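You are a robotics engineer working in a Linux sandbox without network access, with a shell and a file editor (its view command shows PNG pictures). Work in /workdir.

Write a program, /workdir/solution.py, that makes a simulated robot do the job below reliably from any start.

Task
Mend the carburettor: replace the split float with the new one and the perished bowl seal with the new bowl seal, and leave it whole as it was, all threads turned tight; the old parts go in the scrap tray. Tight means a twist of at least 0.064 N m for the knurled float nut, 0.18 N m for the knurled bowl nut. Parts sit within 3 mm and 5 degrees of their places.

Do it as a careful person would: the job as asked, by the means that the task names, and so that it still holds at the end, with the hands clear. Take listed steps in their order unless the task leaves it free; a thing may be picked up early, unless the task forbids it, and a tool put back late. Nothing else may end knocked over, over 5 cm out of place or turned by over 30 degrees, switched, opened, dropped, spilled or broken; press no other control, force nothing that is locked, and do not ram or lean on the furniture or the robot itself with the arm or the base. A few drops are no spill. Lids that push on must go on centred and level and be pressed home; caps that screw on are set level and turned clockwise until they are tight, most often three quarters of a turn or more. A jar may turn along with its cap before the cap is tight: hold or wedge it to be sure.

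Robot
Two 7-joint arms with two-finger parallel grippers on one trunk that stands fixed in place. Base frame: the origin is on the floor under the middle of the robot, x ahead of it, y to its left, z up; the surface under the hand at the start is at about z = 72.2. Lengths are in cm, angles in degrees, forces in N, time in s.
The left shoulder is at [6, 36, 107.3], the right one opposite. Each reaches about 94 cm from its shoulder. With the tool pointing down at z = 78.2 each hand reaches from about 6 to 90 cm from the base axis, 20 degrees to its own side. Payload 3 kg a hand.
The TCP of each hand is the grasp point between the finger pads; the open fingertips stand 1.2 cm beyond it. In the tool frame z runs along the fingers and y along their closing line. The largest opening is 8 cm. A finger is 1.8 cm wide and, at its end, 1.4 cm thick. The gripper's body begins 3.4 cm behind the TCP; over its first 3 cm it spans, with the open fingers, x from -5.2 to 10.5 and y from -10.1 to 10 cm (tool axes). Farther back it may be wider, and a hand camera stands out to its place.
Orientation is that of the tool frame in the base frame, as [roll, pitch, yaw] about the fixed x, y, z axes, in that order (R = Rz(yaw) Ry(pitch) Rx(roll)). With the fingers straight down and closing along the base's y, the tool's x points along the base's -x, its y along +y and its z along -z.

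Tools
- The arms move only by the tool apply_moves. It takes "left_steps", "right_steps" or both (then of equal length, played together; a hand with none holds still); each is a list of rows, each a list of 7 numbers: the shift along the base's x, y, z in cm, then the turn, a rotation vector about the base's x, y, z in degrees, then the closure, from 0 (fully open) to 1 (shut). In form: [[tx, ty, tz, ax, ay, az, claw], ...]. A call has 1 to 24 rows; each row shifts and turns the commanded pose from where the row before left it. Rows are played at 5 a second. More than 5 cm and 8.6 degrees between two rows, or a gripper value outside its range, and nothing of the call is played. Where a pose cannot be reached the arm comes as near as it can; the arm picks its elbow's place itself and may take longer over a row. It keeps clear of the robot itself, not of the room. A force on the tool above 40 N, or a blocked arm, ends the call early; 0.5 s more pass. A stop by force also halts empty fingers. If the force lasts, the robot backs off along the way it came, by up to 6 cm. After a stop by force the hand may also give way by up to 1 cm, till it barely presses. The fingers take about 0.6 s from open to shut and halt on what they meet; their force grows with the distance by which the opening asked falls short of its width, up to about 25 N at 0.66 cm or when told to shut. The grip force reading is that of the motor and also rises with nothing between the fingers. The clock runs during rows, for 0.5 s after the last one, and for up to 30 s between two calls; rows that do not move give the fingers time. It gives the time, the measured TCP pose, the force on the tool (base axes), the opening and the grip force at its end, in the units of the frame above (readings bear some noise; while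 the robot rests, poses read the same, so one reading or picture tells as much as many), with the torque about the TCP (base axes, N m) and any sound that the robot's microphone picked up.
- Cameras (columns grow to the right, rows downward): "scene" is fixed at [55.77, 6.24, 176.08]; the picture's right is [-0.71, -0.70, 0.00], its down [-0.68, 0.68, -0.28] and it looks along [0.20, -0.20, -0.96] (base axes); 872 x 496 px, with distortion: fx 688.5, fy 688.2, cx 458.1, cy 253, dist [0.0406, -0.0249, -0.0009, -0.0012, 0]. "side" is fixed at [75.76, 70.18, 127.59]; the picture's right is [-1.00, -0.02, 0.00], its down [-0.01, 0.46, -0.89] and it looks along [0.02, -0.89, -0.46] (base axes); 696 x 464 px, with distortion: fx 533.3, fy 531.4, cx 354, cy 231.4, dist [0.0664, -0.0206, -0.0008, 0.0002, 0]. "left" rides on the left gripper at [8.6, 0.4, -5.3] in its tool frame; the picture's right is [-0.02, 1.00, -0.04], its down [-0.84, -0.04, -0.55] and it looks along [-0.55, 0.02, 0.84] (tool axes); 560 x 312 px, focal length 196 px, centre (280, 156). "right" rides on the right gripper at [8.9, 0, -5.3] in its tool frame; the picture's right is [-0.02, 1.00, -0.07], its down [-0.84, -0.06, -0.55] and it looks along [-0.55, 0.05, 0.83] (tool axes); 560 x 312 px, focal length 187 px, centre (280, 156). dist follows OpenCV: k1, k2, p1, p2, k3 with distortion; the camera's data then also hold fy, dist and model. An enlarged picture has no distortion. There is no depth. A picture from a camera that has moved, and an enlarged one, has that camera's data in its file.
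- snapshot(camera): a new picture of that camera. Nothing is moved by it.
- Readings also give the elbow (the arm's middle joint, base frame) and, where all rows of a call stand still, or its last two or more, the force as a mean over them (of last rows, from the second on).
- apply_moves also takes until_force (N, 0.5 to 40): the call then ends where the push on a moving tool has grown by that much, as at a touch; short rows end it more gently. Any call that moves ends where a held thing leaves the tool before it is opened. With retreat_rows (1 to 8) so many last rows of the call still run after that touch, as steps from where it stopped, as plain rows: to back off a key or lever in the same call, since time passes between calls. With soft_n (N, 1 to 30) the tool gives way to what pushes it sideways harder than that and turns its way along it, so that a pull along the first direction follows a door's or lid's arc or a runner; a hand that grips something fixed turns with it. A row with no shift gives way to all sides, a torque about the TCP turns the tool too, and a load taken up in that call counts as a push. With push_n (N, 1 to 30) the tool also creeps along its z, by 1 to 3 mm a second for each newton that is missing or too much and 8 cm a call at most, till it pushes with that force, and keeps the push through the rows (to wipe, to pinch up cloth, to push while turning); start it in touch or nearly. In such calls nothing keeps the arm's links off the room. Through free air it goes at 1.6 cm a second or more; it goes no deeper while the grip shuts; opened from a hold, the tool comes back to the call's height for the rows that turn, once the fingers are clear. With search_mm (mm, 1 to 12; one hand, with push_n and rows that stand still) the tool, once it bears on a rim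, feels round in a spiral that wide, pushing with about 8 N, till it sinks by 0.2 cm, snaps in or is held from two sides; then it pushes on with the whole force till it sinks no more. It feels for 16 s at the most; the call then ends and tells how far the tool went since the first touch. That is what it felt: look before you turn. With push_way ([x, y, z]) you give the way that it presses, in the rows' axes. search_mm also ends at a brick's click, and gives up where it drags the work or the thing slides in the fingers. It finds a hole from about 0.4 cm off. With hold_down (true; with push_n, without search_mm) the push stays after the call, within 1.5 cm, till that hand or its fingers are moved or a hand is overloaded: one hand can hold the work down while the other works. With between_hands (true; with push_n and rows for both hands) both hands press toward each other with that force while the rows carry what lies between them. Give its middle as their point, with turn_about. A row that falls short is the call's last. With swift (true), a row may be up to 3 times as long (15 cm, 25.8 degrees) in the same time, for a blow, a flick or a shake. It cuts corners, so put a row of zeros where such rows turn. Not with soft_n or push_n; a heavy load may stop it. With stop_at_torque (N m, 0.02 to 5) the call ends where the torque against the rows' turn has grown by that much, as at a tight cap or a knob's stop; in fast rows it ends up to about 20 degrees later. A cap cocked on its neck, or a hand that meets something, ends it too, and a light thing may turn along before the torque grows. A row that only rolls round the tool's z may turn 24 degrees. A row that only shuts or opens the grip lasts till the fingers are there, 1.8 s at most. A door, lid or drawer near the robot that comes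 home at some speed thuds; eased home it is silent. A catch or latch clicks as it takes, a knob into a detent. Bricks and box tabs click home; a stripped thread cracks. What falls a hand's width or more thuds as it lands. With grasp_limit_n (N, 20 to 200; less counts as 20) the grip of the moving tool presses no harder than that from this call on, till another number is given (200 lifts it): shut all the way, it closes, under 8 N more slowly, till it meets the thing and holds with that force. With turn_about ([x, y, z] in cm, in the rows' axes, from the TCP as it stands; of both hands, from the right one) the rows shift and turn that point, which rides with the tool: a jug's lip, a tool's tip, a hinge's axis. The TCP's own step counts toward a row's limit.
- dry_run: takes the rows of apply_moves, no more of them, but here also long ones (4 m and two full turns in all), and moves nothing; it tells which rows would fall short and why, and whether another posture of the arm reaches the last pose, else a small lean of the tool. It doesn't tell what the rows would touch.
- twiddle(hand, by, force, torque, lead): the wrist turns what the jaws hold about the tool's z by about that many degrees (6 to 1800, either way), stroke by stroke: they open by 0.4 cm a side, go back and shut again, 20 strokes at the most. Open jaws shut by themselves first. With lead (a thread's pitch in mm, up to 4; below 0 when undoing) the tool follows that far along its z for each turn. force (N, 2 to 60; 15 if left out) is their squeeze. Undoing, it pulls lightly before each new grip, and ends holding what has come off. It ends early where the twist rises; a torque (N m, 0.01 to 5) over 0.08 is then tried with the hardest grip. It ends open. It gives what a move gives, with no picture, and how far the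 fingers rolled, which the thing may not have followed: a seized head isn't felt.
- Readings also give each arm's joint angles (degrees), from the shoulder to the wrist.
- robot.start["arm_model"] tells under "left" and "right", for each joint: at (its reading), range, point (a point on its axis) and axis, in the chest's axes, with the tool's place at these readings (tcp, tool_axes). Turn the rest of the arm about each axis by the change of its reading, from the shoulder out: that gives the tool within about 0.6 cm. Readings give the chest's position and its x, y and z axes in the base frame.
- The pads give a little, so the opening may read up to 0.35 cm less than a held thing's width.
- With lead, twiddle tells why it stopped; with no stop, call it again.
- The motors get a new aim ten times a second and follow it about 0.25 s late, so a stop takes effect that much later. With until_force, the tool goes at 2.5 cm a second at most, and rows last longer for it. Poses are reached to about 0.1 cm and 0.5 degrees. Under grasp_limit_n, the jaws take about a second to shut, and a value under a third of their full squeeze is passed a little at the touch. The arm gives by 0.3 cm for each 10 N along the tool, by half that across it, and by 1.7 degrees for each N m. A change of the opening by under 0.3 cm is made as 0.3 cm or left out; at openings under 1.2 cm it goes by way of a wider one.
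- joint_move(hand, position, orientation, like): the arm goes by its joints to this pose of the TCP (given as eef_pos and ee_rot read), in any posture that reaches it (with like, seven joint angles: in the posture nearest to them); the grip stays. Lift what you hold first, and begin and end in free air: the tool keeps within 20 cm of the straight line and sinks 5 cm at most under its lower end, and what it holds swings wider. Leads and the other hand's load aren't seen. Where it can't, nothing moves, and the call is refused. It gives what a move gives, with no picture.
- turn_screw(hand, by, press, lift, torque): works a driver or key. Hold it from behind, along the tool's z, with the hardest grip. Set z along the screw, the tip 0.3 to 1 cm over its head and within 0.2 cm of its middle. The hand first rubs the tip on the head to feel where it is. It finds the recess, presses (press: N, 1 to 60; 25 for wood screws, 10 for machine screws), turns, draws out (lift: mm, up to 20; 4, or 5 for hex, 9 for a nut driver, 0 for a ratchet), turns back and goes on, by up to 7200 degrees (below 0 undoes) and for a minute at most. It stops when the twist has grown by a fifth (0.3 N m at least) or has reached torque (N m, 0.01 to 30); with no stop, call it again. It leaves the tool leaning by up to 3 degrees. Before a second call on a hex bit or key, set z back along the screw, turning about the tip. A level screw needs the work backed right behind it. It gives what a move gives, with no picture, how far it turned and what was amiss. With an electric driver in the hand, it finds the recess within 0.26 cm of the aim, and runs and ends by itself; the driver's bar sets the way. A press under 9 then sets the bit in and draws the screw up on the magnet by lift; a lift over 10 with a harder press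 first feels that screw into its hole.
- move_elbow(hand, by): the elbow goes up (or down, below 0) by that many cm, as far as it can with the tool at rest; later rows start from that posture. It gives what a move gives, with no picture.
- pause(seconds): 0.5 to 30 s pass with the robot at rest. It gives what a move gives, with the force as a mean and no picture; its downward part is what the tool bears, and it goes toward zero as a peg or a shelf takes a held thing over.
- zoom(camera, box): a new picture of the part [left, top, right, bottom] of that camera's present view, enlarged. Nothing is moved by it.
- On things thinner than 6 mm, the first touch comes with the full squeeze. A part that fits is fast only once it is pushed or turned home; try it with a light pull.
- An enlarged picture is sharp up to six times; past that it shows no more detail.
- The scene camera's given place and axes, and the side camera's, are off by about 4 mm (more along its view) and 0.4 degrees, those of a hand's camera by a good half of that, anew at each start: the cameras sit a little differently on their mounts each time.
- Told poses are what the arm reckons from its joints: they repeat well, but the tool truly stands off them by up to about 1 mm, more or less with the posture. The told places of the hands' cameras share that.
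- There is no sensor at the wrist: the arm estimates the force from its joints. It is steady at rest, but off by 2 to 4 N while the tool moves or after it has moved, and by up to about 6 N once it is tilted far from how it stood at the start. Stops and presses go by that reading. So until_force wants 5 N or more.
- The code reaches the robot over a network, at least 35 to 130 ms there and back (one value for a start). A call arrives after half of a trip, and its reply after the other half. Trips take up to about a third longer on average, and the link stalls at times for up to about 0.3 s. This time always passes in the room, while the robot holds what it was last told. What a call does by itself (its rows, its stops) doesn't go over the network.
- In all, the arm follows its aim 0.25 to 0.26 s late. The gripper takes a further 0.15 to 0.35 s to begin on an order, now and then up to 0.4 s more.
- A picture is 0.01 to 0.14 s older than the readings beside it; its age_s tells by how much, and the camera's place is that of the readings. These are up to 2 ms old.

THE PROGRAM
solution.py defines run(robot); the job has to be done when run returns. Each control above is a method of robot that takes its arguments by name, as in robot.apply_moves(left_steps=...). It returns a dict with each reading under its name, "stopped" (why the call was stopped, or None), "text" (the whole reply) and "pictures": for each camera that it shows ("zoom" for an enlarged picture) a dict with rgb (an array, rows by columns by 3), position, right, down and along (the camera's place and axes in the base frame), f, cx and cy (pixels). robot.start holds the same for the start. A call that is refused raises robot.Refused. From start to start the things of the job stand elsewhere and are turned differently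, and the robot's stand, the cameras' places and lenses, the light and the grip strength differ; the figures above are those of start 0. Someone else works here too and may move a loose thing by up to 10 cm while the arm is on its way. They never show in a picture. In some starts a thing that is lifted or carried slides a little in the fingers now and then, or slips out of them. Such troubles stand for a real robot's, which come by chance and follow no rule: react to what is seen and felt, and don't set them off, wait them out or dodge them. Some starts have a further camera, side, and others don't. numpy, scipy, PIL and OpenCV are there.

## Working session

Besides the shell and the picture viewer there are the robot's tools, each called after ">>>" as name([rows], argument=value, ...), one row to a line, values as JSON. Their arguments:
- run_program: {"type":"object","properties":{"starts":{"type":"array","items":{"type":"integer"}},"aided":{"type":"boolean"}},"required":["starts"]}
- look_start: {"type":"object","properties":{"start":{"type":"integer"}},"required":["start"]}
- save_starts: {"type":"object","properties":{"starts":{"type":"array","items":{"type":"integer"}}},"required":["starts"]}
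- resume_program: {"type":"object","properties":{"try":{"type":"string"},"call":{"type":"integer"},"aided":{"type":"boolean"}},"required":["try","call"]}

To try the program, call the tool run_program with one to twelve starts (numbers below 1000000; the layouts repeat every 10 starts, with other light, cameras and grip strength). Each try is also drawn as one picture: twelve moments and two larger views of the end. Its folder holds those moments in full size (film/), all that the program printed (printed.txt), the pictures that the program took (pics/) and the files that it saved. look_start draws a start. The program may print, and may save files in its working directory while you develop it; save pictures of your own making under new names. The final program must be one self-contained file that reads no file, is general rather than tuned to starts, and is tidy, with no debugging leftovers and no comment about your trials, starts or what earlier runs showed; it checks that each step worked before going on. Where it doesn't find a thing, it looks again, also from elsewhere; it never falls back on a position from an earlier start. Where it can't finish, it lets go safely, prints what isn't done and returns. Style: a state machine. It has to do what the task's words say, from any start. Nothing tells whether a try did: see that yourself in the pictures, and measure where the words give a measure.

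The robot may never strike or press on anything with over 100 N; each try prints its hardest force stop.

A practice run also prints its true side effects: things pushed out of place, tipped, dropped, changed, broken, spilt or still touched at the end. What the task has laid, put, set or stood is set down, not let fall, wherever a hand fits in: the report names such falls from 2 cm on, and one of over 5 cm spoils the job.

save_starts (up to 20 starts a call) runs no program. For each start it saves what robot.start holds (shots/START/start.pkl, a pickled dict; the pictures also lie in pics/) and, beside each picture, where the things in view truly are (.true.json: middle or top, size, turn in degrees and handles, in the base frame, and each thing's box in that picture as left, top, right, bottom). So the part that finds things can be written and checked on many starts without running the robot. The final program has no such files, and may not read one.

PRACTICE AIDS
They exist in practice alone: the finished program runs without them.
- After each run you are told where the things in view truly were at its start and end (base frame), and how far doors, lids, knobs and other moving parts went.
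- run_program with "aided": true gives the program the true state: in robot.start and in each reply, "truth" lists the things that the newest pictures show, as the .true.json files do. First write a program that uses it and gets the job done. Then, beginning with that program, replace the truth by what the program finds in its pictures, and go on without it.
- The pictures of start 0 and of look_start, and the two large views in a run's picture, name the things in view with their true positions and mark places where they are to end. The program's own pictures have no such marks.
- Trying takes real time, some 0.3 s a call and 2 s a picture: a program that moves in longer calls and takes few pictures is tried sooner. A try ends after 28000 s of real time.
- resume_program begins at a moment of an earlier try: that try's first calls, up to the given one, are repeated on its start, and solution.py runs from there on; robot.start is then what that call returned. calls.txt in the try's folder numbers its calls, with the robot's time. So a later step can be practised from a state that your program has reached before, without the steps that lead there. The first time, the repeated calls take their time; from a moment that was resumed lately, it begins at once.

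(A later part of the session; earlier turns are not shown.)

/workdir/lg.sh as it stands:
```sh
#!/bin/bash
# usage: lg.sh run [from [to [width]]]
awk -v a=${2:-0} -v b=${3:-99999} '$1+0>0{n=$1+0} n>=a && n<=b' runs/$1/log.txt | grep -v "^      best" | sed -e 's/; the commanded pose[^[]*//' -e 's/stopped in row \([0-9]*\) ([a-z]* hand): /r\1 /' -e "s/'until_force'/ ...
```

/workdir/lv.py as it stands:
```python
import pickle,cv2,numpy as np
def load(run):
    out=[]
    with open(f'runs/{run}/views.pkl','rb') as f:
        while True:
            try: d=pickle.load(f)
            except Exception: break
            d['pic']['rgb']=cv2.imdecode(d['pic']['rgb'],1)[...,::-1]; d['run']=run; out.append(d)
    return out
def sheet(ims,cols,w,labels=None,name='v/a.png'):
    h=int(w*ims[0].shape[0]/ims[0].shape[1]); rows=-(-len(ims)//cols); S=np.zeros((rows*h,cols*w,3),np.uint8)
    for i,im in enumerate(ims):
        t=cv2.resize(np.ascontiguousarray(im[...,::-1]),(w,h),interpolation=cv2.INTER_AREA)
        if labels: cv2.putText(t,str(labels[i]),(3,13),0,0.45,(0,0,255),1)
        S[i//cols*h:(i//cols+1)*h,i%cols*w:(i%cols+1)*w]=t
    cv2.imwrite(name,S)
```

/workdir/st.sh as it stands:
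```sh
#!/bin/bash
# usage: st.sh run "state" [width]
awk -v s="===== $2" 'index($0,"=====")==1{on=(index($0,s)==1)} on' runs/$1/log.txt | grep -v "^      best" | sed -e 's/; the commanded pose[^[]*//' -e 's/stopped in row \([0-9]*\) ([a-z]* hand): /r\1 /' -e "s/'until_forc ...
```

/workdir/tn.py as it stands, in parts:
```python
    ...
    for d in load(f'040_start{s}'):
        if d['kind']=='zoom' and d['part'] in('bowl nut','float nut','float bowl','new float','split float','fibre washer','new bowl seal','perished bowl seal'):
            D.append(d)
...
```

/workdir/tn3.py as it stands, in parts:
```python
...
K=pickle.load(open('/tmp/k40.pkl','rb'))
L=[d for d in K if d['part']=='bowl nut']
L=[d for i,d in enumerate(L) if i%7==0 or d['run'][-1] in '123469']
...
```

```bash
cd /workdir && ./lg.sh 040_start4 206 254 230; grep -A0 "best.*press_seal" runs/040_start*/log.txt | cut -c1-100
```

```text
206 381.9 grip<hold<pick L n1 d[0.0,0.0,0.0] o0.0  p [70.95,-2.68,73.85] a [59.0,0.4,-0.0] F [1.1,-1.4,-0.4] w 0.42 g 41.2   [NS [73.0,-4.1,72.9] t0 y-104.0]
207 382.9 move<carry<lay_seal L n1 d[0.0,-0.01,2.75] o0.0  p [70.93,-2.64,76.61] a [59.1,0.4,0.0] F [1.2,-0.4,1.3] w 0.42 g 40.3   [NS [73.0,-4.0,75.6] t0 y-104.0]
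208 385.4 carry<lay_seal L n10 d[-1.12,23.96,11.21] o0.0  p [69.8,21.22,87.84] a [76.9,-0.4,-13.2] F [0.6,-0.8,-1.0] w 0.42 g 40.7   [NS [72.4,20.5,87.4] t13 y-86.0]
209 388.2 feel<lower<lay_seal L n11 d[0.01,0.04,-5.49] o0.0 {uf: 5.0} p [69.79,21.28,82.29] a [76.9,-0.3,-13.2] F [0.8,-0.5,-0.1] w 0.42 g 40.9   [NS [72.4,20.6,81.9] t13 y-86.0]
210 389.0 move<lay_seal L n1 d[0.02,0.01,-0.02] o0.0  p [69.79,21.25,82.31] a [77.4,0.2,-13.1] F [0.9,-0.9,-0.8] w 0.42 g 41.2  
211 389.8 move<lay_seal L n1 d[0.02,0.02,-0.01] o0.0  p [69.81,21.27,82.3] a [77.0,0.1,-12.6] F [0.3,-0.9,-0.5] w 0.42 g 40.9  
212 391.8 feel<lower<lay_seal L n7 d[0.01,0.01,-0.96] o0.0 {uf: 5.0} p [69.83,21.25,81.38] a [76.9,0.1,-12.6] F [-0.2,0.0,2.1] w 0.42 g 41.4   [NS [72.4,20.5,81.0] t13 y-86.0]
213 392.9 grip<release<lay_seal L n1 d[0.0,0.0,0.0] o1.0  p [69.8,21.25,81.35] a [76.9,0.1,-12.6] F [-1.6,-0.3,3.6] w 0.84 g 0.0   [NS [72.4,20.6,79.9] t9 y-85.0]
214 395.3 move<lay_seal L n9 d[0.01,0.04,5.0] o1.0  p [69.82,21.24,86.28] a [76.9,0.1,-12.6] F [0.4,-0.9,-0.8] w 0.87 g 0.2  
===== press the new seal home call 214 axis [72.47,20.69] table 72.65 size 1.073 front 192.0 real 575
215 396.3 move<rise<hover L n2 d[-0.0,-0.03,4.12] o1.0  p [69.84,21.23,90.46] a [76.9,0.1,-12.6] F [0.1,0.3,-0.7] w 0.87 g 0.0  
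216 401.9 move<hover<press_seal L n24 d[2.01,-0.49,-0.01] o5.0  p [71.76,20.74,90.48] a [-74.1,-27.3,-3.2] F [0.7,-0.6,-0.4] w 5.02 g 0.0  
217 404.0 move<hover<press_seal L n7 d[0.59,-0.14,-0.0] o5.0  p [72.32,20.64,90.48] a [-118.2,-35.0,-0.4] F [0.9,-1.5,-0.2] w 5.02 g 0.1  
218 snapshot look<look_closer<press_seal {'camera': 'left'} 
219 zoom look_closer<press_seal {'camera': 'left','box': [213,166,366,251]} 
220 407.6 move<hover<opposite_views L n14 d[0.12,0.07,-0.04] o0.0  p [72.49,20.63,90.54] a [167.3,-0.2,0.4] F [0.6,0.1,0.4] w 0.0 g 29.5  
221 snapshot look<look_closer<opposite_views {'camera': 'left'} 
222 zoom look_closer<opposite_views<ring_on_stud {'camera': 'left','box': [198,100,383,203]} 
223 414.5 move<hover<opposite_views L n23 d[-0.01,0.03,-0.06] o0.0  p [72.43,20.61,90.47] a [-12.9,0.2,-0.5] F [-0.5,0.2,0.2] w 0.0 g 29.5  
224 snapshot look<look_closer<opposite_views {'camera': 'left'} 
225 zoom look_closer<opposite_views<ring_on_stud {'camera': 'left','box': [201,98,388,203]} 
226 421.1 move<hover<grip_across L n19 d[0.02,0.18,-0.02] o6.4  p [72.43,20.79,90.5] a [-118.3,-44.2,0.2] F [1.5,-0.6,-0.4] w 6.35 g 0.1  
227 422.0 move<grip_across<level_seal L n2 d[0.02,0.02,-3.51] o6.4  p [72.43,20.79,86.97] a [-118.2,-44.2,0.2] F [1.6,-0.7,0.6] w 6.35 g 0.0  
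228 427.4 feel<lower<grip_across L n24 d[0.02,0.02,-7.01] o6.4 {uf: 5.0} p [72.54,20.85,80.02] a [-118.2,-44.2,0.2] F [0.9,0.1,-0.2] w 6.35 g 0.1  
229 429.1 grip<hold<grip_across L n1 d[0.0,0.0,0.0] o0.0  p [72.54,20.85,80.01] a [-118.2,-44.1,0.2] F [0.9,0.0,-0.4] w 5.59 g 41.1  
230 431.2 feel<level_seal<press_seal L n8 d[0.02,0.01,3.01] o0.0 {uf: 15} p [72.5,20.86,83.05] a [-118.2,-44.1,0.2] F [1.8,0.6,-2.0] w 5.59 g 40.6   [NS [72.4,20.6,82.9] t9 y-85.0]
231 432.0 move<level_seal<press_seal L n1 d[0.08,0.07,-0.02] o0.0  p [72.53,20.89,83.03] a [-118.2,-44.0,-0.3] F [1.5,0.8,-0.9] w 5.59 g 41.1  
232 436.9 feel<level_seal<press_seal L n21 d[0.03,0.02,-3.01] o0.0 {uf: 14} p [72.56,20.91,80.03] a [-118.2,-44.0,-0.3] F [1.2,0.7,1.8] w 5.59 g 40.8   [NS [72.5,20.6,79.9] t8 y-85.0]
233 438.0 grip<release<level_seal L n1 d[0.0,0.0,0.0] o6.4  p [72.56,20.92,80.03] a [-118.2,-44.0,-0.3] F [1.2,0.7,2.0] w 6.38 g 0.0   [NS [72.5,20.7,79.5] t0 y-85.0]
!!!!! TROUBLE press the new seal home the NS lay askew
234 440.2 feel<recover L n8 d[-0.01,0.0,3.01] o6.4 {uf: 20} p [72.55,20.94,83.1] a [-118.2,-44.0,-0.3] F [1.1,2.5,-1.9] w 6.38 g 0.1  
235 441.4 move<rise<recover L n3 d[-0.01,0.01,7.37] o6.4  p [72.55,20.93,90.43] a [-118.3,-43.9,-0.3] F [1.3,-0.2,-1.6] w 6.38 g 0.1  
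===== lay on the new seal call 235 axis [72.47,20.69] table 72.65 size 1.073 front 192.0 real 628
===== press the new seal home call 235 axis [72.47,20.69] table 72.65 size 1.073 front 192.0 real 628
236 442.6 move<hover<press_seal L n2 d[-0.12,-0.34,0.0] o5.0  p [72.49,20.56,90.52] a [-118.1,-35.0,0.0] F [1.6,-0.7,-1.5] w 4.98 g 0.1  
237 snapshot look<look_closer<press_seal {'camera': 'left'} 
238 zoom look_closer<press_seal {'camera': 'left','box': [211,165,363,250]} 
239 446.2 move<hover<opposite_views L n14 d[0.02,0.11,-0.04] o0.0  p [72.43,20.69,90.5] a [167.1,-0.0,-0.1] F [0.9,1.5,-1.3] w 0.0 g 32.0  
240 snapshot look<look_closer<opposite_views {'camera': 'left'} 
241 zoom look_closer<opposite_views<ring_on_stud {'camera': 'left','box': [199,98,385,202]} 
242 453.4 move<hover<opposite_views L n23 d[0.02,-0.0,-0.03] o0.0  p [72.42,20.63,90.42] a [-13.0,-0.4,0.1] F [0.5,-0.1,-0.9] w 0.0 g 31.3  
243 snapshot look<look_closer<opposite_views {'camera': 'left'} 
244 zoom look_closer<opposite_views<ring_on_stud {'camera': 'left','box': [199,100,386,204]} 
245 459.6 move<hover<grip_across L n19 d[0.13,0.27,0.0] o6.4  p [72.6,20.86,90.55] a [-117.9,-43.7,0.1] F [1.2,0.6,-2.7] w 6.42 g 0.1  
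246 460.6 move<grip_across<level_seal L n2 d[-0.01,0.03,-3.54] o6.4  p [72.65,20.93,86.96] a [-117.7,-43.6,0.0] F [1.5,-1.2,-0.1] w 6.42 g 0.1  
247 465.9 feel<lower<grip_across L n24 d[-0.04,-0.0,-7.0] o6.4 {uf: 5.0} p [72.58,20.9,79.95] a [-117.8,-43.6,0.0] F [2.1,-0.9,0.7] w 6.42 g 0.1  
248 467.6 grip<hold<grip_across L n1 d[0.0,0.0,0.0] o0.0  p [72.59,20.91,79.97] a [-117.8,-43.6,0.0] F [2.1,-0.9,0.6] w 5.55 g 41.3   [NS [72.5,20.6,79.5] t0 y-85.0]
249 469.8 feel<level_seal<press_seal L n8 d[0.01,-0.0,3.01] o0.0 {uf: 15} p [72.58,20.89,83.01] a [-117.8,-43.6,0.0] F [1.2,-0.3,-1.1] w 5.55 g 41.3   [NS [72.5,20.7,82.6] t0 y-85.0]
250 470.6 move<level_seal<press_seal L n1 d[-0.01,-0.03,-0.02] o0.0  p [72.58,20.86,83.0] a [-118.0,-44.0,-0.4] F [1.0,-0.6,-0.9] w 5.55 g 40.6   [NS [72.5,20.6,82.5] t1 y-85.0]
251 475.4 feel<level_seal<press_seal L n21 d[-0.0,0.0,-3.01] o0.0 {uf: 14} p [72.58,20.87,80.03] a [-118.0,-44.0,-0.4] F [0.1,-2.0,-0.8] w 5.55 g 41.0   [NS [72.5,20.6,79.6] t0 y-85.0]
252 476.5 grip<release<level_seal L n1 d[0.0,0.0,0.0] o6.4  p [72.58,20.88,80.04] a [-118.5,-44.0,-0.4] F [-0.3,-1.4,-0.6] w 6.46 g 0.0   [NS [72.5,20.6,79.5] t0 y-86.0]
!!!!! TROUBLE press the new seal home the NS lay askew
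253 478.7 feel<recover L n8 d[0.0,0.01,3.02] o6.4 {uf: 20} p [72.59,20.93,83.03] a [-118.5,-44.0,-0.4] F [2.1,-0.1,-4.0] w 6.46 g 0.1  
254 480.6 move<rise<recover L n3 d[0.0,0.02,7.4] o6.4  p [72.6,20.88,90.41] a [-118.0,-44.1,-0.2] F [1.4,0.0,-0.3] w 6.46 g 0.0  
===== lay on the new seal call 254 axis [72.47,20.69] table 72.65 size 1.073 front 192.0 real 675
===== press the new seal home call 254 axis [72.47,20.69] table 72.65 size 1.073 front 192.0 real 675
runs/040_start0/log.txt:      best 0.6 [71.0, -14.56] press_seal
--
runs/040_start1/log.txt:      best 0.65 [74.5, -3.58] press_seal
--
runs/040_start2/log.txt:      best 0.53 [73.98, 9.71] press_seal
--
runs/040_start3/log.txt:      best 0.66 [72.31, 8.68] press_seal
--
runs/040_start4/log.txt:      best 0.45 [72.24, 20.37] press_seal
--
runs/040_start4/log.txt:      best 0.4 [72.34, 20.47] press_seal
--
runs/040_start4/log.txt:      best 0.39 [72.24, 20.77] press_seal
--
runs/040_start4/log.txt:      best 0.4 [72.34, 20.37] press_seal
--
runs/040_start4/log.txt:      best 0.39 [72.34, 20.37] press_seal
--
runs/040_start4/log.txt:      best 0.39 [72.24, 20.77] press_seal
--
runs/040_start4/log.txt:      best 0.4 [72.24, 20.77] press_seal
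--
runs/040_start5/log.txt:      best 0.68 [73.75, -7.52] press_seal
--
runs/040_start7/log.txt:      best 0.7 [72.57, -8.65] press_seal
--
runs/040_start8/log.txt:      best 0.64 [74.06, 0.59] press_seal
--
runs/040_start9/log.txt:      best 0.59 [73.3, 13.81] press_seal
```

```bash
cd /workdir && cat > t1.py <<'E'
from lv import *
ims=[];lab=[]
for s in (0,1,2,3,4,5,9):
    L=[d for d in load(f'040_start{s}') if d['kind']=='zoom' and ('press_seal' in d['who'] or 'ring_on_stud' in d['who'])]
    for d in L[:4]: ims.append(d['pic']['rgb']); lab.append(f"{s}:{d['n']}")
L=[d for d in load(f'040_start6') if d['kind']=='zoom' and ('press_seal' in d['who'] or 'ring_on_stud' in d['who'])]
for d in L[:2]: ims.append(d['pic']['rgb']); lab.append(f"6:{d['n']}")
sheet(ims,4,340,lab)
E
python3 t1.py; ./lg.sh 040_start6 186 242 210
```

```text
186 zoom look_closer<examine<spot_part {'camera': 'left','box': [186,80,381,188]} 
   SPOT split float 0.84 tray [83.45,25.67] floor 0.4  None err [0.0,0.0]
===== take off the perished seal call 186 axis [74.78,-0.84] table 72.77 size 1.103 front 174.0 real 490
187 346.7 move<park<hover L n24 d[-41.47,15.75,13.51] o5.1  p [41.66,41.46,104.38] a [2.4,-0.4,0.3] F [0.3,-0.4,-1.8] w 5.07 g 0.0  
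188 347.6 move<park<hover L n1 d[-1.73,0.66,0.56] o5.1  p [39.92,42.13,104.92] a [10.0,-0.0,0.0] F [0.1,-1.2,-2.1] w 5.07 g 0.0  
189 353.3 move<hover<grip_across R n22 d[34.89,40.97,-14.05] o6.6  p [75.0,-1.11,90.87] a [124.0,-39.9,-0.2] F [-2.0,2.2,-2.1] w 6.56 g 0.1  
190 354.4 move<grip_across<pull_seal R n2 d[-0.05,0.05,-4.1] o6.6  p [74.88,-1.04,86.83] a [124.0,-39.9,-0.1] F [-2.6,2.6,0.6] w 6.56 g 0.1  
191 359.8 feel<lower<grip_across R n24 d[0.01,0.01,-7.01] o6.6 {uf: 5.0} p [74.89,-1.04,79.85] a [124.0,-39.9,-0.2] F [-2.9,1.8,-0.3] w 6.56 g 0.0  
192 362.2 grip<hold<grip_across R n1 d[0.0,0.0,0.0] o0.0  p [74.89,-1.05,79.88] a [124.1,-39.9,-0.1] F [-0.2,1.7,1.4] w 5.64 g 34.7  
193 365.8 feel<pull_seal R n15 d[-0.0,-0.01,4.4] o0.0 {uf: 30} p [74.86,-0.98,84.12] a [124.0,-39.9,-0.2] F [-1.6,2.3,-3.8] w 5.63 g 33.3   [OS [74.7,-0.8,84.0] t1 y-96.0]
194 369.3 move<pull_seal R n14 d[-0.05,-0.18,-0.21] o0.0  p [74.92,-1.21,84.06] a [97.0,37.4,0.4] F [-1.9,-0.9,2.3] w 5.63 g 33.4   [OS [74.9,-1.0,84.3] t77 y-158.0]
195 370.5 move<pull_seal R n1 d[0.06,-0.86,-0.05] o0.0  p [74.87,-1.93,83.97] a [97.1,44.6,-0.3] F [-1.1,0.8,3.1] w 3.59 g 37.4 r1 the held thing left the tool[OS [74.7,-0.8,83.2] t66 y-151.0]
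196 371.4 grip<pull_seal R n1 d[0.0,0.0,0.0] o0.0  p [74.92,-2.03,84.06] a [97.0,44.6,-0.4] F [0.3,-1.1,4.0] w 0.54 g 35.0   [OS [75.3,-0.2,80.2] t29 y-178.0]
!!!!! TROUBLE take off the perished seal the part slipped out of the fingers
197 372.2 grip<recover<<module> R n1 d[0.0,0.0,0.0] o0.0  p [74.92,-2.03,84.06] a [97.0,44.6,-0.4] F [0.4,-0.9,4.0] w 0.54 g 34.5   [OS [75.2,-0.3,80.1] t28 y-178.0]
198 373.4 grip<release<recover R n1 d[0.0,0.0,0.0] o1.4  p [74.88,-1.91,83.95] a [97.0,44.6,-0.4] F [-1.2,0.8,2.4] w 1.45 g 0.0  
199 375.5 feel<recover R n8 d[-0.01,0.05,2.96] o1.4 {uf: 20} p [74.87,-1.85,86.93] a [97.0,44.6,-0.4] F [-0.7,1.8,1.0] w 1.45 g 0.2  
200 376.5 move<rise<recover R n2 d[-0.0,0.03,3.99] o1.4  p [74.8,-1.86,90.89] a [97.0,44.5,-0.3] F [-1.3,2.9,2.2] w 1.45 g 0.1  
===== take off the perished seal call 200 axis [74.78,-0.84] table 72.77 size 1.103 front 174.0 real 532
201 378.7 move<hover<opposite_views R n20 d[-0.05,1.01,0.02] o0.0  p [74.74,-1.56,90.9] a [134.6,29.0,-0.2] F [-1.7,0.6,0.9] w 0.0 g 27.0 right hand out of reach,approached as far as the arm can: row 8 (row 8: 
202 379.4 move<hover<opposite_views R n13 d[0.04,0.72,0.03] o0.0  p [74.6,-1.67,90.86] a [136.1,28.6,-0.3] F [-2.7,1.2,0.7] w 0.0 g 27.0 right hand out of reach,approached as far as the arm can: row 1 (row 1: t
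203 380.2 move<hover<opposite_views R n13 d[0.18,0.83,0.07] o0.0  p [74.44,-1.66,90.86] a [137.7,28.1,-0.5] F [-0.4,1.1,1.2] w 0.0 g 27.3 right hand out of reach,approached as far as the arm can: row 1 (row 1: 
204 381.0 move<hover<opposite_views R n13 d[0.34,0.82,0.07] o0.0  p [74.34,-1.66,90.8] a [138.2,27.9,-0.4] F [-0.8,0.1,1.8] w 0.0 g 27.3 right hand out of reach,approached as far as the arm can: row 1 (row 1: t
!!!!! TROUBLE take off the perished seal the right hand does not reach [74.8 -0.8 90.9]
===== take off the perished seal call 204 axis [74.78,-0.84] table 72.77 size 1.103 front 174.0 real 536
205 381.8 move<hover<opposite_views R n13 d[0.44,0.82,0.13] o0.0  p [74.29,-1.77,90.82] a [139.8,27.2,-0.5] F [-1.3,1.2,1.8] w 0.0 g 27.2 right hand out of reach,approached as far as the arm can: row 1 (row 1: 
206 382.5 move<hover<opposite_views R n12 d[0.49,0.93,0.11] o0.0  p [74.08,-1.89,90.73] a [142.2,25.7,-0.2] F [-0.4,0.9,1.0] w 0.0 g 27.4 right hand out of reach,approached as far as the arm can: row 1 (row 1: 
207 383.3 move<hover<opposite_views R n12 d[0.7,1.05,0.2] o0.0  p [73.95,-1.94,90.8] a [145.2,24.6,-0.6] F [-0.6,2.4,0.2] w 0.0 g 26.9 right hand out of reach,approached as far as the arm can: row 1 (row 1: the
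208 384.1 move<hover<opposite_views R n11 d[0.83,1.1,0.13] o0.0  p [73.84,-2.02,90.76] a [147.9,23.4,-0.4] F [0.0,0.4,0.3] w 0.0 g 27.2 right hand out of reach,approached as far as the arm can: row 1 (row 1: th
!!!!! TROUBLE take off the perished seal the right hand does not reach [74.8 -0.8 90.9]
===== take off the perished seal call 208 axis [74.78,-0.84] table 72.77 size 1.103 front 174.0 real 540
209 384.8 move<hover<opposite_views R n11 d[0.94,1.18,0.17] o0.0  p [73.71,-1.98,90.66] a [150.6,22.5,-0.4] F [-0.1,1.2,1.0] w 0.0 g 27.0 right hand out of reach,approached as far as the arm can: row 1 (row 1: 
210 385.8 move<hover<opposite_views R n10 d[1.07,1.14,0.27] o0.0  p [73.71,-1.86,90.75] a [159.0,18.7,-0.5] F [-0.7,-0.3,1.8] w 0.0 g 26.8 right hand out of reach,approached as far as the arm can: row 2 (row 2:
211 388.2 move<hover<opposite_views R n9 d[1.07,1.02,0.18] o0.0  p [74.76,-0.89,90.92] a [-152.6,0.3,0.2] F [-1.2,0.0,-1.0] w 0.0 g 27.1  
212 snapshot look<look_closer<opposite_views {'camera': 'right'} 
213 zoom look_closer<opposite_views<ring_on_stud {'camera': 'right','box': [181,86,388,201]} 
214 395.3 move<hover<opposite_views R n23 d[0.01,0.02,0.0] o0.0  p [74.77,-0.91,90.95] a [26.6,-0.1,-0.4] F [-2.1,1.3,-1.3] w 0.0 g 27.1  
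215 snapshot look<look_closer<opposite_views {'camera': 'right'} 
216 zoom look_closer<opposite_views<ring_on_stud {'camera': 'right','box': [184,88,389,203]} 
217 398.8 move<hover<look_for R n1 d[0.14,-1.15,-0.01] o8.0  p [74.93,-2.09,90.92] a [26.6,0.0,0.2] F [-1.3,1.9,1.6] w 8.01 g 0.2  
218 snapshot look<spot_part<spot_part {'camera': 'right'} 
219 zoom look_closer<examine<spot_part {'camera': 'right','box': [181,51,398,172]} 
220 zoom look_closer<examine<spot_part {'camera': 'right','box': [170,5,411,139]} 
221 zoom look_closer<examine<spot_part {'camera': 'right','box': [246,67,457,185]} 
   SPOT OS 0.17 lost [74.92,-2.03] floor 0.0  None err [-0.28,0.34]
222 403.2 move<park<park_all R n13 d[-34.93,-39.94,14.07] o8.0  p [40.06,-41.98,104.97] a [-10.0,-0.2,0.1] F [-0.7,1.0,-0.5] w 8.01 g 0.1  
223 snapshot look<places_to_look<search_table {'camera': 'scene'} 
224 zoom look_closer<places_to_look<search_table {'camera': 'scene','box': [12,199,518,486]} 
225 zoom look_closer<places_to_look<search_table {'camera': 'scene','box': [185,145,673,423]} 
226 zoom look_closer<places_to_look<search_table {'camera': 'scene','box': [346,95,818,363]} 
227 408.9 move<hover<look_for R n16 d[39.02,21.58,-14.05] o8.0  p [79.03,-20.41,90.92] a [11.9,0.2,-0.3] F [-0.3,1.2,-1.9] w 8.01 g 0.0  
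228 snapshot look<spot_part<spot_part {'camera': 'right'} 
229 zoom look_closer<examine<spot_part {'camera': 'right','box': [182,51,400,172]} 
230 zoom look_closer<examine<spot_part {'camera': 'right','box': [184,44,405,168]} 
231 zoom look_closer<examine<spot_part {'camera': 'right','box': [121,0,398,154]} 
   SPOT OS 0.54 table [78.31,-20.06] floor 0.0  None err [-0.28,0.34]
232 410.8 move<hover<look_for R n4 d[-8.87,-5.76,0.0] o8.0  p [70.1,-26.2,90.9] a [8.7,-0.0,0.3] F [-0.1,2.0,-1.0] w 8.01 g 0.1  
233 snapshot look<spot_part<spot_part {'camera': 'right'} 
234 zoom look_closer<examine<spot_part {'camera': 'right','box': [181,52,398,173]} 
   SPOT OS 0.71 table [69.68,-26.66] floor 0.0  None err [-0.28,0.34]
===== scrap the perished seal call 234 axis [74.78,-0.84] table 72.77 size 1.103 front 174.0 real 586
235 413.7 move<hover<approach R n9 d[-3.09,0.07,0.02] o2.5  p [67.06,-26.07,90.89] a [78.4,-0.1,-0.4] F [1.0,1.9,-0.6] w 2.45 g 0.0  
236 snapshot look<spot_part<spot_part {'camera': 'right'} 
237 zoom look_closer<examine<spot_part {'camera': 'right','box': [159,48,377,170]} 
   SPOT OS 0.74 table [69.75,-27.01] floor 0.0  None err [-0.28,0.34]
238 416.1 move<pick<shift R n8 d[0.06,-0.37,-15.3] o2.5  p [67.15,-26.45,75.57] a [78.2,-0.1,-0.4] F [-2.0,2.1,0.5] w 2.45 g 0.0   [NS [66.2,-24.3,73.0] t0 y-87.0]
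239 418.0 feel<lower<pick R n10 d[-0.02,-0.01,-2.4] o2.5 {uf: 5.0} p [67.16,-26.47,74.37] a [78.2,-0.1,-0.3] F [-0.7,1.2,0.3] w 2.45 g 0.0 r7 TOUCH[NS [65.4,-23.9,73.0] t0 y-88.0]
240 419.2 feel<lower<pick R n8 d[-0.04,0.01,-1.18] o2.5 {uf: 5.0} p [67.16,-26.47,74.38] a [78.2,-0.1,-0.3] F [-0.5,1.3,1.0] w 2.45 g 0.0 r3 TOUCH[NS [65.4,-23.9,73.0] t0 y-87.0]
241 420.4 grip<hold<pick R n1 d[0.0,0.0,0.0] o0.0  p [67.16,-26.47,74.38] a [78.2,-0.1,-0.3] F [-0.1,1.1,-0.8] w 0.0 g 24.1  
!!!!! TROUBLE scrap the perished seal the fingers shut to 0.0 cm instead of on the OS
242 422.6 feel<recover R n8 d[0.0,0.0,3.0] o0.0 {uf: 20} p [67.14,-26.44,77.44] a [78.2,-0.1,-0.3] F [0.0,1.5,-1.8] w 0.0 g 24.2  
```

View /workdir/v/a.png

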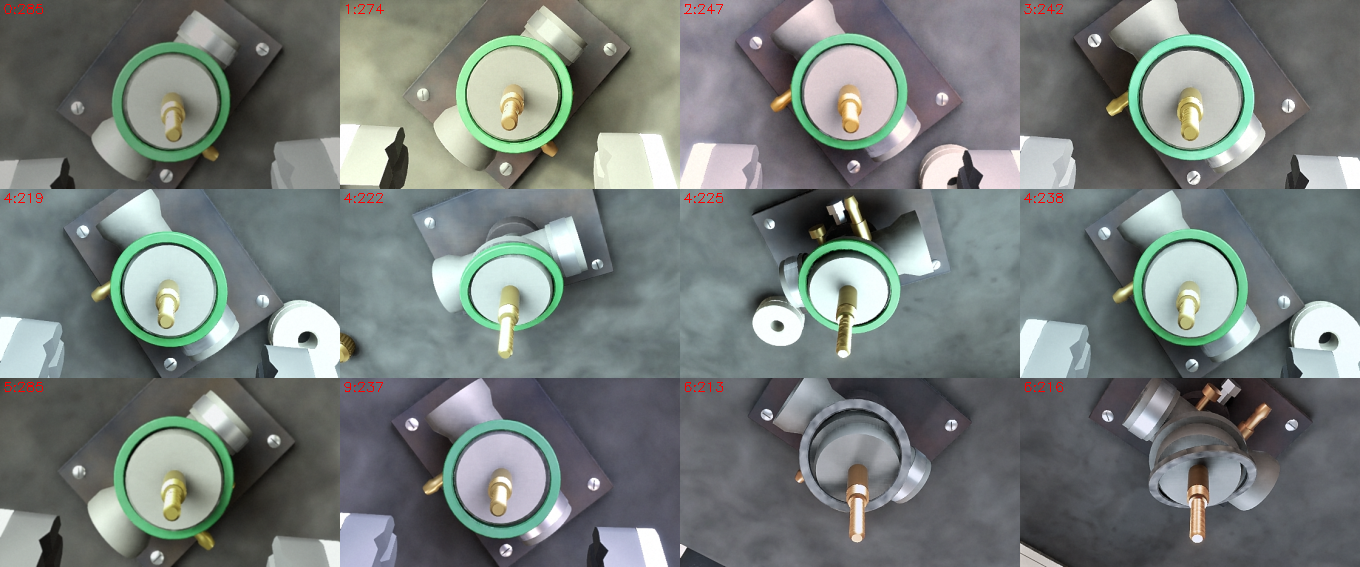

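```bash
cd /workdir && for s in 0 1 2 3 4 5 7 8 9; do echo "-- $s $(grep '===== take off the perished' runs/040_start$s/log.txt | head -1| grep -o 'size [0-9.]*')"; ./lg.sh 040_start$s | grep -E "(move|grip)<pull_seal" | sed -e 's/ d\[[^]]*\]//' -e 's/ F \[[^]]*\]//' | cut -c1-170; done; grep -h "best.*match_hanging" runs/040_start6/log.txt | head -2;  grep -h "best.*match_hanging" runs/040_start4/log.txt | head -6
```

```text
-- 0 size 1.002
234 426.8 move<pull_seal R n14 o0.0  p [71.09,-15.01,82.37] a [88.0,37.9,0.2] w 5.18 g 25.1   [OS [71.1,-14.8,82.6] t78 y-168.0]
235 428.9 move<pull_seal R n1 o0.0  p [71.12,-15.95,82.46] a [88.2,44.3,-0.1] w 2.34 g 21.2   [OS [71.1,-15.7,81.9] t86 y-179.0]
236 429.7 grip<pull_seal R n1 o0.0  p [71.11,-15.95,82.46] a [88.2,44.3,-0.1] w 2.34 g 21.3  
-- 1 size 1.036
212 403.2 move<pull_seal R n14 o0.0  p [74.55,-3.75,82.0] a [95.6,37.3,-0.3] w 5.37 g 37.7   [OS [74.5,-3.6,82.2] t77 y-160.0]
213 404.6 move<pull_seal R n1 o0.0  p [74.75,-4.62,82.08] a [94.9,44.7,0.3] w 2.37 g 38.8 r1 the held thing left the tool[OS [74.7,-4.4,81.5] t85 y-170.0]
214 405.4 grip<pull_seal R n1 o0.0  p [74.75,-4.61,82.07] a [94.9,44.6,0.3] w 2.4 g 38.2  
-- 2 size 1.06
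169 313.1 move<pull_seal L n14 o0.0  p [73.89,9.84,83.24] a [-91.7,37.1,0.3] w 5.4 g 39.4   [OS [73.9,9.6,83.3] t77 y-17.0]
170 315.2 move<pull_seal L n2 o0.0  p [73.96,10.74,83.27] a [-91.3,44.7,0.0] w 2.4 g 39.9   [OS [73.9,10.4,82.6] t84 y-7.0]
171 315.9 grip<pull_seal L n1 o0.0  p [73.95,10.74,83.27] a [-91.3,44.7,0.0] w 2.4 g 39.5  
-- 3 size 1.122
181 338.2 move<pull_seal L n15 o0.0  p [72.23,8.97,84.28] a [-92.2,37.6,-0.1] w 5.79 g 36.1   [OS [72.3,8.9,84.4] t78 y-17.0]
182 339.5 move<pull_seal L n1 o0.0  p [72.32,9.85,84.28] a [-92.4,44.6,0.2] w 2.61 g 35.2 r1 the held thing left the tool[OS [72.3,9.8,83.7] t85 y-7.0]
183 340.3 grip<pull_seal L n1 o0.0  p [72.32,9.84,84.28] a [-92.5,44.6,0.2] w 2.58 g 36.4  
-- 4 size 1.073
173 325.8 move<pull_seal L n15 o0.0  p [72.43,21.06,83.77] a [-82.9,37.6,0.0] w 5.47 g 41.4   [OS [72.5,20.8,84.0] t78 y-7.0]
174 327.1 move<pull_seal L n1 o0.0  p [72.33,22.01,83.69] a [-82.9,44.5,-0.1] w 2.47 g 41.1 r1 the held thing left the tool[OS [72.3,21.7,83.1] t88 y6.0]
175 327.8 grip<pull_seal L n1 o0.0  p [72.33,21.98,83.69] a [-83.0,44.5,-0.1] w 2.47 g 41.2  
-- 5 size 1.058
231 427.7 move<pull_seal R n14 o0.0  p [73.97,-7.81,83.28] a [92.9,37.4,0.2] w 5.47 g 39.8   [OS [74.0,-7.7,83.5] t78 y-163.0]
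232 428.9 move<pull_seal R n1 o0.0  p [74.06,-8.78,83.2] a [92.6,44.6,0.0] w 2.45 g 40.2 r1 the held thing left the tool[OS [74.1,-8.6,82.8] t85 y-172.0]
233 429.7 grip<pull_seal R n1 o0.0  p [74.04,-8.73,83.19] a [92.6,44.6,0.0] w 2.45 g 40.2  
-- 7 size 1.132
191 360.5 move<pull_seal R n14 o0.0  p [72.54,-8.78,84.49] a [92.6,37.3,-0.1] w 5.83 g 37.6   [OS [72.6,-8.7,84.6] t77 y-162.0]
192 362.2 move<pull_seal R n1 o0.0  p [72.63,-9.64,84.56] a [92.2,44.7,0.1] w 2.61 g 25.3 r1 the held thing left the tool[OS [72.6,-9.2,83.9] t88 y-177.0]
193 363.5 grip<pull_seal R n1 o0.0  p [72.62,-9.65,84.57] a [92.2,44.7,0.1] w 2.59 g 37.5  
-- 8 size 1.062
206 397.6 move<pull_seal R n14 o0.0  p [73.95,0.13,82.36] a [98.5,37.7,0.1] w 5.52 g 38.5   [OS [73.9,0.3,82.6] t78 y-158.0]
207 399.5 move<pull_seal R n1 o0.0  p [74.01,-0.65,82.28] a [98.2,44.3,-0.0] w 2.46 g 39.2   [OS [74.0,-0.6,81.9] t86 y-167.0]
208 400.3 grip<pull_seal R n1 o0.0  p [74.01,-0.65,82.27] a [98.2,44.3,-0.0] w 2.46 g 39.4   [OS [74.0,-0.5,81.9] t86 y-167.0]
-- 9 size 1.064
173 331.5 move<pull_seal L n15 o0.0  p [73.83,14.1,81.96] a [-88.3,37.7,0.1] w 5.48 g 34.7   [OS [73.9,14.0,82.1] t78 y-12.0]
174 333.6 move<pull_seal L n1 o0.0  p [73.78,14.95,81.93] a [-88.1,44.4,-0.2] w 2.44 g 34.6   [OS [73.8,14.8,81.3] t89 y1.0]
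175 334.4 grip<pull_seal L n1 o0.0  p [73.78,14.95,81.93] a [-88.1,44.4,-0.2] w 2.44 g 34.6  
      best 0.64 [75.58, -0.44] match_hanging
      best 0.36 [74.38, -0.84] match_hanging
      best 0.63 [71.97, 20.79] match_hanging
      best 0.65 [72.77, 20.49] match_hanging
      best 0.54 [72.17, 20.89] match_hanging
      best 0.53 [72.77, 20.59] match_hanging
      best 0.55 [72.27, 20.79] match_hanging
      best 0.54 [72.87, 20.59] match_hanging
```

```bash
cd /workdir && for s in 0 1 2 3 5 7 8 9; do echo "-- $s" $(grep -hE "HOME|ONTO" runs/040_start$s/log.txt | sed -e 's/float bowl/B/;s/new float/F/;s/float nut/FN/;s/fibre washer/W/;s/bowl nut/BN/' | tr -s ' \n' ' ') $(grep -c feel_round runs/040_start$s/log.txt); done; ./st.sh 040_start9 "start the bowl nut" 200 | tail -8;  ./st.sh 040_start9 "tighten the bowl nut" 330 | tail -14
```

```text
-- 0 ONTO F -0.01 HOME F -0.04 ONTO FN 0.13 HOME FN -0.08 ONTO B 0.05 HOME B -0.02 ONTO W -0.03 HOME W -0.05 0
-- 1 ONTO F -0.07 HOME F -0.03 ONTO FN 0.05 HOME FN -0.06 ONTO B 0.04 HOME B 0.04 ONTO W 0.03 HOME W 0.03 ONTO BN -0.17 HOME BN -0.01 0
-- 2 ONTO F -0.19 HOME F -0.15 ONTO FN -0.44 HOME FN -0.18 ONTO B -0.05 HOME B -0.11 ONTO W -0.08 HOME W -0.12 ONTO BN -0.18 HOME BN -0.16 0
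-- 3 ONTO F -0.11 HOME F -0.06 ONTO FN 0.04 HOME FN -0.1 ONTO B 0.06 HOME B -0.05 ONTO W -0.02 HOME W -0.03 ONTO BN -0.26 HOME BN -0.07 0
-- 5 ONTO F -0.08 HOME F 0.01 ONTO FN -0.2 HOME FN -0.04 ONTO B 0.06 HOME B 0.02 ONTO W 0.05 HOME W 0.06 0
-- 7 ONTO F -0.06 HOME F -0.07 ONTO FN -0.23 HOME FN -0.1 ONTO B 0.01 HOME B -0.04 ONTO W -0.04 HOME W -0.02 0
-- 8 ONTO F 0.04 HOME F -0.03 ONTO FN 0.02 HOME FN -0.03 ONTO B 0.03 HOME B 0.04 ONTO W 0.07 HOME W 0.04 0
-- 9 ONTO F -0.18 HOME F -0.09 ONTO FN -0.07 HOME FN -0.17 ONTO B -0.06 HOME B -0.07 ONTO W -0.08 HOME W -0.06 ONTO BN -0.26 HOME BN -0.1 0
428 816.3 move<carry<lower_onto_stud L n1 d[0.0,0.01,2.38] o0.0  p [66.89,31.27,74.77] a [-24.1,0.1,-0.3] F [-1.9,-1.3,-1.0] w 2.4 g 35.5   [knurled bowl nut [66.9,31.3,74.1] t0 y-161.0]
429 821.3 carry<lower_onto_stud<_o L n22 d[6.83,-17.51,11.13] o0.0  p [73.73,13.82,85.95] a [79.8,0.2,0.2] F [-1.7,-0.4,-0.3] w 2.4 g 35.3   [knurled bowl nut [73.7,13.8,85.3] t0 y-57.0]
430 822.1 move<lower_onto_stud<_o L n1 d[0.01,-0.03,0.01] o0.0  p [73.74,13.79,85.91] a [79.9,0.1,0.2] F [-1.5,-0.3,-0.4] w 2.4 g 34.8  
431 825.2 feel<lower<lower_onto_stud L n15 d[0.0,-0.01,-2.1] o0.0 {uf: 5.0} p [73.75,13.79,84.47] a [79.9,-0.2,-0.1] F [-2.0,-0.9,0.3] w 2.4 g 34.9 r12 TOUCH[knurled bowl nut [73.7,13.8,83.8] t0 y-57.
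   ONTO bowl nut -0.26
432 829.4 roll<start_nut L n12 d[0.0,0.0,0.0] o0.0 {'push_n': 5} p [73.72,13.79,84.38] a [151.8,-0.2,-0.0] F [-3.8,-0.9,5.6] w 2.4 g 35.1   [knurled bowl nut [73.7,13.8,83.7] t0 y15.0]
433 831.5 feel<is_on_thread<start_nut L n8 d[0.0,0.0,0.7] o0.0 {uf: 6.5} p [73.72,13.79,84.38] a [151.8,-0.2,-0.0] F [-1.9,-1.5,-0.1] w 2.4 g 35.4 r8 TOUCH
434 833.0 grip<release<start_nut L n1 d[0.0,0.0,0.0] o3.3  p [73.72,13.79,84.38] a [151.8,-0.2,-0.0] F [-1.3,-1.7,0.7] w 3.3 g 0.0  
466 892.5 grip<screw_down L n1 d[0.0,0.0,0.0] o3.6  p [73.72,13.79,84.05] a [151.8,-0.1,-0.3] F [-1.5,-0.9,0.4] w 3.63 g 0.0  
467 895.1 roll<swivel<screw_down L n10 d[0.0,0.0,0.0] o3.6  p [73.77,13.78,84.14] a [20.3,0.2,-0.4] F [-1.6,-2.4,1.1] w 3.63 g 0.0  
468 896.1 move<swivel<screw_down L n1 d[-0.01,-0.01,-0.03] o3.6  p [73.75,13.75,84.04] a [19.3,-0.5,-0.0] F [-1.4,-1.1,1.0] w 3.63 g 0.0  
469 909.0 tighten<screw_down L n1 d[0.0,0.0,0.0] o8.0 {'by': 900,'force': 60,'lead': np.float64(1.064),'torque': 0.21} p [73.76,13.77,84.04] a [11.9,-0.4,-0.0] F [-1.1,-1.4,1.2] w 3.81 g 0.1 fingers rolled: 1.0 | strokes: 2 | stopped: the twist at the wrist rose to the torque asked for 
470 909.9 move<swivel<screw_down L n1 d[-0.02,-0.0,-0.06] o3.8  p [73.73,13.74,83.9] a [11.9,0.1,0.2] F [-0.8,-1.3,1.3] w 3.81 g 0.2  
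471 922.6 tighten<screw_down L n1 d[0.0,0.0,0.0] o8.0 {'by': 60,'force': 60,'lead': np.float64(1.064),'torque': 0.23} p [73.77,13.78,83.95] a [9.2,0.1,0.1] F [-0.7,-1.4,1.2] w 3.81 g 0.1 fingers rolled: 1.0 | strokes: 2 | stopped: the twist at the wrist rose to the torque asked for  [knurled bowl nut [73.7,13.8,83.3] t0 y178.0]
472 923.7 move<is_home<_h L n2 d[-0.03,-0.01,3.18] o3.8  p [73.74,13.81,87.21] a [9.3,0.1,0.1] F [-2.3,-1.8,0.5] w 3.81 g 0.0  
473 924.9 grip<is_home<_h L n1 d[0.0,0.0,0.0] o1.3  p [73.75,13.81,87.11] a [9.3,0.1,0.1] F [-2.2,-1.6,0.5] w 1.21 g 0.1  
474 925.8 move<is_home<_h L n1 d[-0.0,-0.03,-1.01] o1.3  p [73.68,13.74,86.2] a [9.3,0.1,0.1] F [-0.8,-1.4,0.8] w 1.21 g 0.1  
475 926.6 move<is_home<_h L n1 d[0.03,0.01,-0.03] o1.3  p [73.76,13.8,86.07] a [9.3,0.1,0.1] F [-1.2,-0.9,0.1] w 1.21 g 0.1  
476 927.4 feel<lower<is_home L n1 d[-0.01,-0.02,-0.07] o1.3 {uf: 5.0} p [73.76,13.79,86.08] a [9.3,0.1,0.1] F [-1.2,-0.8,-0.1] w 1.21 g 0.0  
477 929.9 feel<lower<is_home L n11 d[-0.01,-0.01,-1.53] o1.3 {uf: 5.0} p [73.75,13.68,85.33] a [9.3,0.1,0.1] F [-0.3,-0.8,0.0] w 1.21 g 0.0 r9 TOUCH
   HOME bowl nut -0.1
478 930.9 move<rise<r L n2 d[0.0,0.0,3.38] o1.3  p [73.74,13.69,88.64] a [9.3,0.1,0.1] F [-1.6,-1.1,-0.1] w 1.21 g 0.0  
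```

```bash
cd /workdir && ./lg.sh 040_start0 821 827 250; ./lg.sh 040_start7 1033 1036 250; echo; ./lg.sh 040_start7 506 513 230;  ./lg.sh 040_start0 553 557 230; python3 - <<'E'
import pickle
S=pickle.load(open('runs/040_start6/snaps.pkl','rb'))
for n,(name,d) in list(S.items())[:4]: print(n,name,d['axis'],[(p['name'],p['place'],p['at']) for p in d['_parts'][-2:]])
E
```

```text
821 1238.1 move<tip_over<fetch R n4 d[-0.18,-0.25,-11.76] o3.9  p [67.4,-35.24,77.39] a [60.2,22.9,-0.1] F [-1.0,-1.3,2.3] w 3.9 g 0.1  
822 1241.5 feel<lower<tip_over R n14 d[0.01,-0.02,-3.41] o3.9 {uf: 5.0} p [67.46,-35.27,73.92] a [60.1,22.8,-0.1] F [-0.3,0.0,3.2] w 3.9 g 0.0  
823 1242.6 grip<hold<tip_over R n1 d[0.0,0.0,0.0] o0.0  p [67.42,-35.28,74.01] a [60.1,22.8,-0.1] F [0.9,-0.6,3.1] w 2.27 g 24.6  
824 1243.4 move<tip_over<fetch R n1 d[-0.01,0.0,1.47] o0.0  p [67.37,-35.32,75.4] a [60.1,22.7,-0.1] F [-1.3,-0.5,0.1] w 2.27 g 25.0   [bowl nut [67.7,-34.8,74.3] t0 y-177.0]
825 1246.8 move<tip_over<fetch R n9 d[0.36,0.61,-0.11] o0.0  p [66.96,-34.82,76.4] a [59.9,-44.7,-0.0] F [-0.6,-1.5,0.0] w 2.27 g 25.3 the right forearm leant on something,up to 27 N | r9 the arm was blocked[float bowl [71.2,-14.7,80.7] t0 y-124.0] [
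!!!!! TROUBLE start the bowl nut the right hand was stopped: r9 the arm was blocked
826 1247.6 grip<recover<<module> R n1 d[0.0,0.0,0.0] o0.0  p [66.95,-34.8,76.4] a [59.9,-44.6,-0.0] F [-0.5,-1.1,0.2] w 2.27 g 25.5   [bowl nut [66.6,-35.4,75.5] t67 y164.0]
827 1250.2 carry<set_down<put_aside R n10 d[0.74,0.14,-0.09] o0.0  p [67.71,-34.6,76.35] a [90.9,-0.0,-0.1] F [-0.6,0.1,0.5] w 2.27 g 25.6   [bowl nut [67.7,-34.4,75.1] t23 y-149.0]
1033 1540.8 grip<hold<tip_over R n1 d[0.0,0.0,0.0] o0.0  p [73.37,-31.98,74.69] a [79.8,22.9,-0.0] F [0.3,0.5,1.2] w 2.59 g 38.0   [bowl nut [73.5,-31.5,73.8] t0 y-70.0]
1034 1541.6 move<tip_over<fetch R n1 d[0.02,0.01,1.54] o0.0  p [73.39,-32.03,76.2] a [79.8,22.9,-0.0] F [0.6,0.6,1.2] w 2.59 g 38.5   [bowl nut [73.5,-31.5,75.3] t0 y-71.0]
1035 1545.0 move<tip_over<fetch R n9 d[0.09,0.53,-0.07] o0.0  p [72.78,-31.95,77.34] a [79.8,-42.6,-0.6] F [-0.3,2.0,-0.7] w 2.59 g 37.7 the right forearm leant on something,up to 35 N | hardest press of base,trunk or arm so far: 34 N | r9 the arm wa
!!!!! TROUBLE start the bowl nut the right hand was stopped: r9 the arm was blocked
1036 1545.7 grip<recover<<module> R n1 d[0.0,0.0,0.0] o0.0  p [72.78,-31.97,77.34] a [79.7,-42.6,-0.6] F [-0.4,2.1,-0.6] w 2.59 g 38.0 hardest press of base,trunk or arm so far: 34 N  [bowl nut [72.7,-32.6,76.5] t65 y-47.0]

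506 zoom look_closer<examine<spot_part {'camera': 'right','box': [186,93,339,178]} 
507 zoom look_closer<examine<spot_part {'camera': 'right','box': [106,134,247,213]} 
   SPOT bowl nut 0.6 table [67.91,-30.44] floor 0.0  70 err [-0.09,0.08]
508 868.5 move<tip_over<fetch R n5 d[-0.06,-0.16,-13.1] o4.2  p [67.88,-30.57,78.4] a [80.5,23.1,-0.3] F [0.3,0.4,0.9] w 4.21 g 0.2  
509 872.0 feel<lower<tip_over R n15 d[-0.0,-0.02,-3.66] o4.2 {uf: 5.0} p [67.91,-30.63,74.8] a [80.5,23.0,-0.2] F [0.1,0.8,0.4] w 4.21 g 0.1  
510 873.7 grip<hold<tip_over R n1 d[0.0,0.0,0.0] o0.0  p [67.91,-30.62,74.8] a [80.5,23.0,-0.3] F [-0.1,0.8,0.3] w 2.57 g 38.1   [bowl nut [68.0,-30.1,73.8] t0 y127.0]
511 874.4 move<tip_over<fetch R n1 d[-0.03,0.0,1.46] o0.0  p [67.79,-30.66,76.26] a [80.5,23.0,-0.3] F [0.0,0.4,1.0] w 2.57 g 37.5   [bowl nut [67.9,-30.1,75.3] t0 y127.0]
512 875.8 move<tip_over<fetch R n9 d[0.13,0.52,-0.1] o0.0  p [67.91,-30.34,76.26] a [80.0,-5.7,0.0] F [0.0,2.6,-0.5] w 0.0 g 25.0 r4 the held thing left the tool[bowl nut [67.7,-30.9,73.8] t0 y131.0]
!!!!! TROUBLE start the bowl nut the part slipped out of the fingers
513 876.5 grip<recover<<module> R n1 d[0.0,0.0,0.0] o0.0  p [67.91,-30.32,76.25] a [80.0,-5.6,-0.0] F [1.0,1.8,0.7] w 0.0 g 25.1  
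553 956.5 move<tip_over<fetch R n4 d[0.21,-0.37,-11.8] o3.9  p [68.92,-35.5,77.37] a [89.9,23.1,-0.2] F [-0.8,-0.2,1.7] w 3.89 g 0.0  
554 959.8 feel<lower<tip_over R n14 d[0.0,-0.02,-3.4] o3.9 {uf: 5.0} p [68.89,-35.51,74.0] a [89.9,23.1,-0.2] F [-0.9,0.8,2.4] w 3.89 g 0.1  
555 961.0 grip<hold<tip_over R n1 d[0.0,0.0,0.0] o0.0  p [68.89,-35.52,74.0] a [89.9,23.1,-0.2] F [-0.8,0.9,2.5] w 2.27 g 24.5   [bowl nut [68.9,-35.2,73.4] t89 y180.0]
556 961.9 move<tip_over<fetch R n1 d[0.02,-0.02,1.46] o0.0  p [68.94,-35.56,75.42] a [89.9,23.0,-0.2] F [-0.4,-1.0,1.3] w 2.27 g 25.0   [bowl nut [68.9,-35.2,74.8] t89 y180.0]
557 964.2 move<tip_over<fetch R n9 d[-0.01,0.68,-0.12] o0.0  p [68.98,-34.86,75.38] a [89.9,-45.1,0.1] F [-1.6,-0.4,-0.6] w 1.31 g 0.0   [bowl nut [69.0,-34.4,73.0] t180 y135.0]
!!!!! TROUBLE start the bowl nut the part slipped out of the fingers
0 find the things None [('new float', 'lost', None), ('new bowl seal', 'lost', None)]
6 measure the carburettor [76.15 -0.95] [('new float', 'table', array([ 79.3 , -20.45])), ('new bowl seal', 'table', array([ 71.5, -26.9]))]
21 take off the bowl nut [74.55 -0.85] [('new float', 'table', array([ 79.3 , -20.45])), ('new bowl seal', 'table', array([ 71.5, -26.9]))]
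88 take off the fibre washer [74.77836622 -0.83189065] [('new float', 'table', array([ 79.3 , -20.45])), ('new bowl seal', 'table', array([ 71.5, -26.9]))]
```

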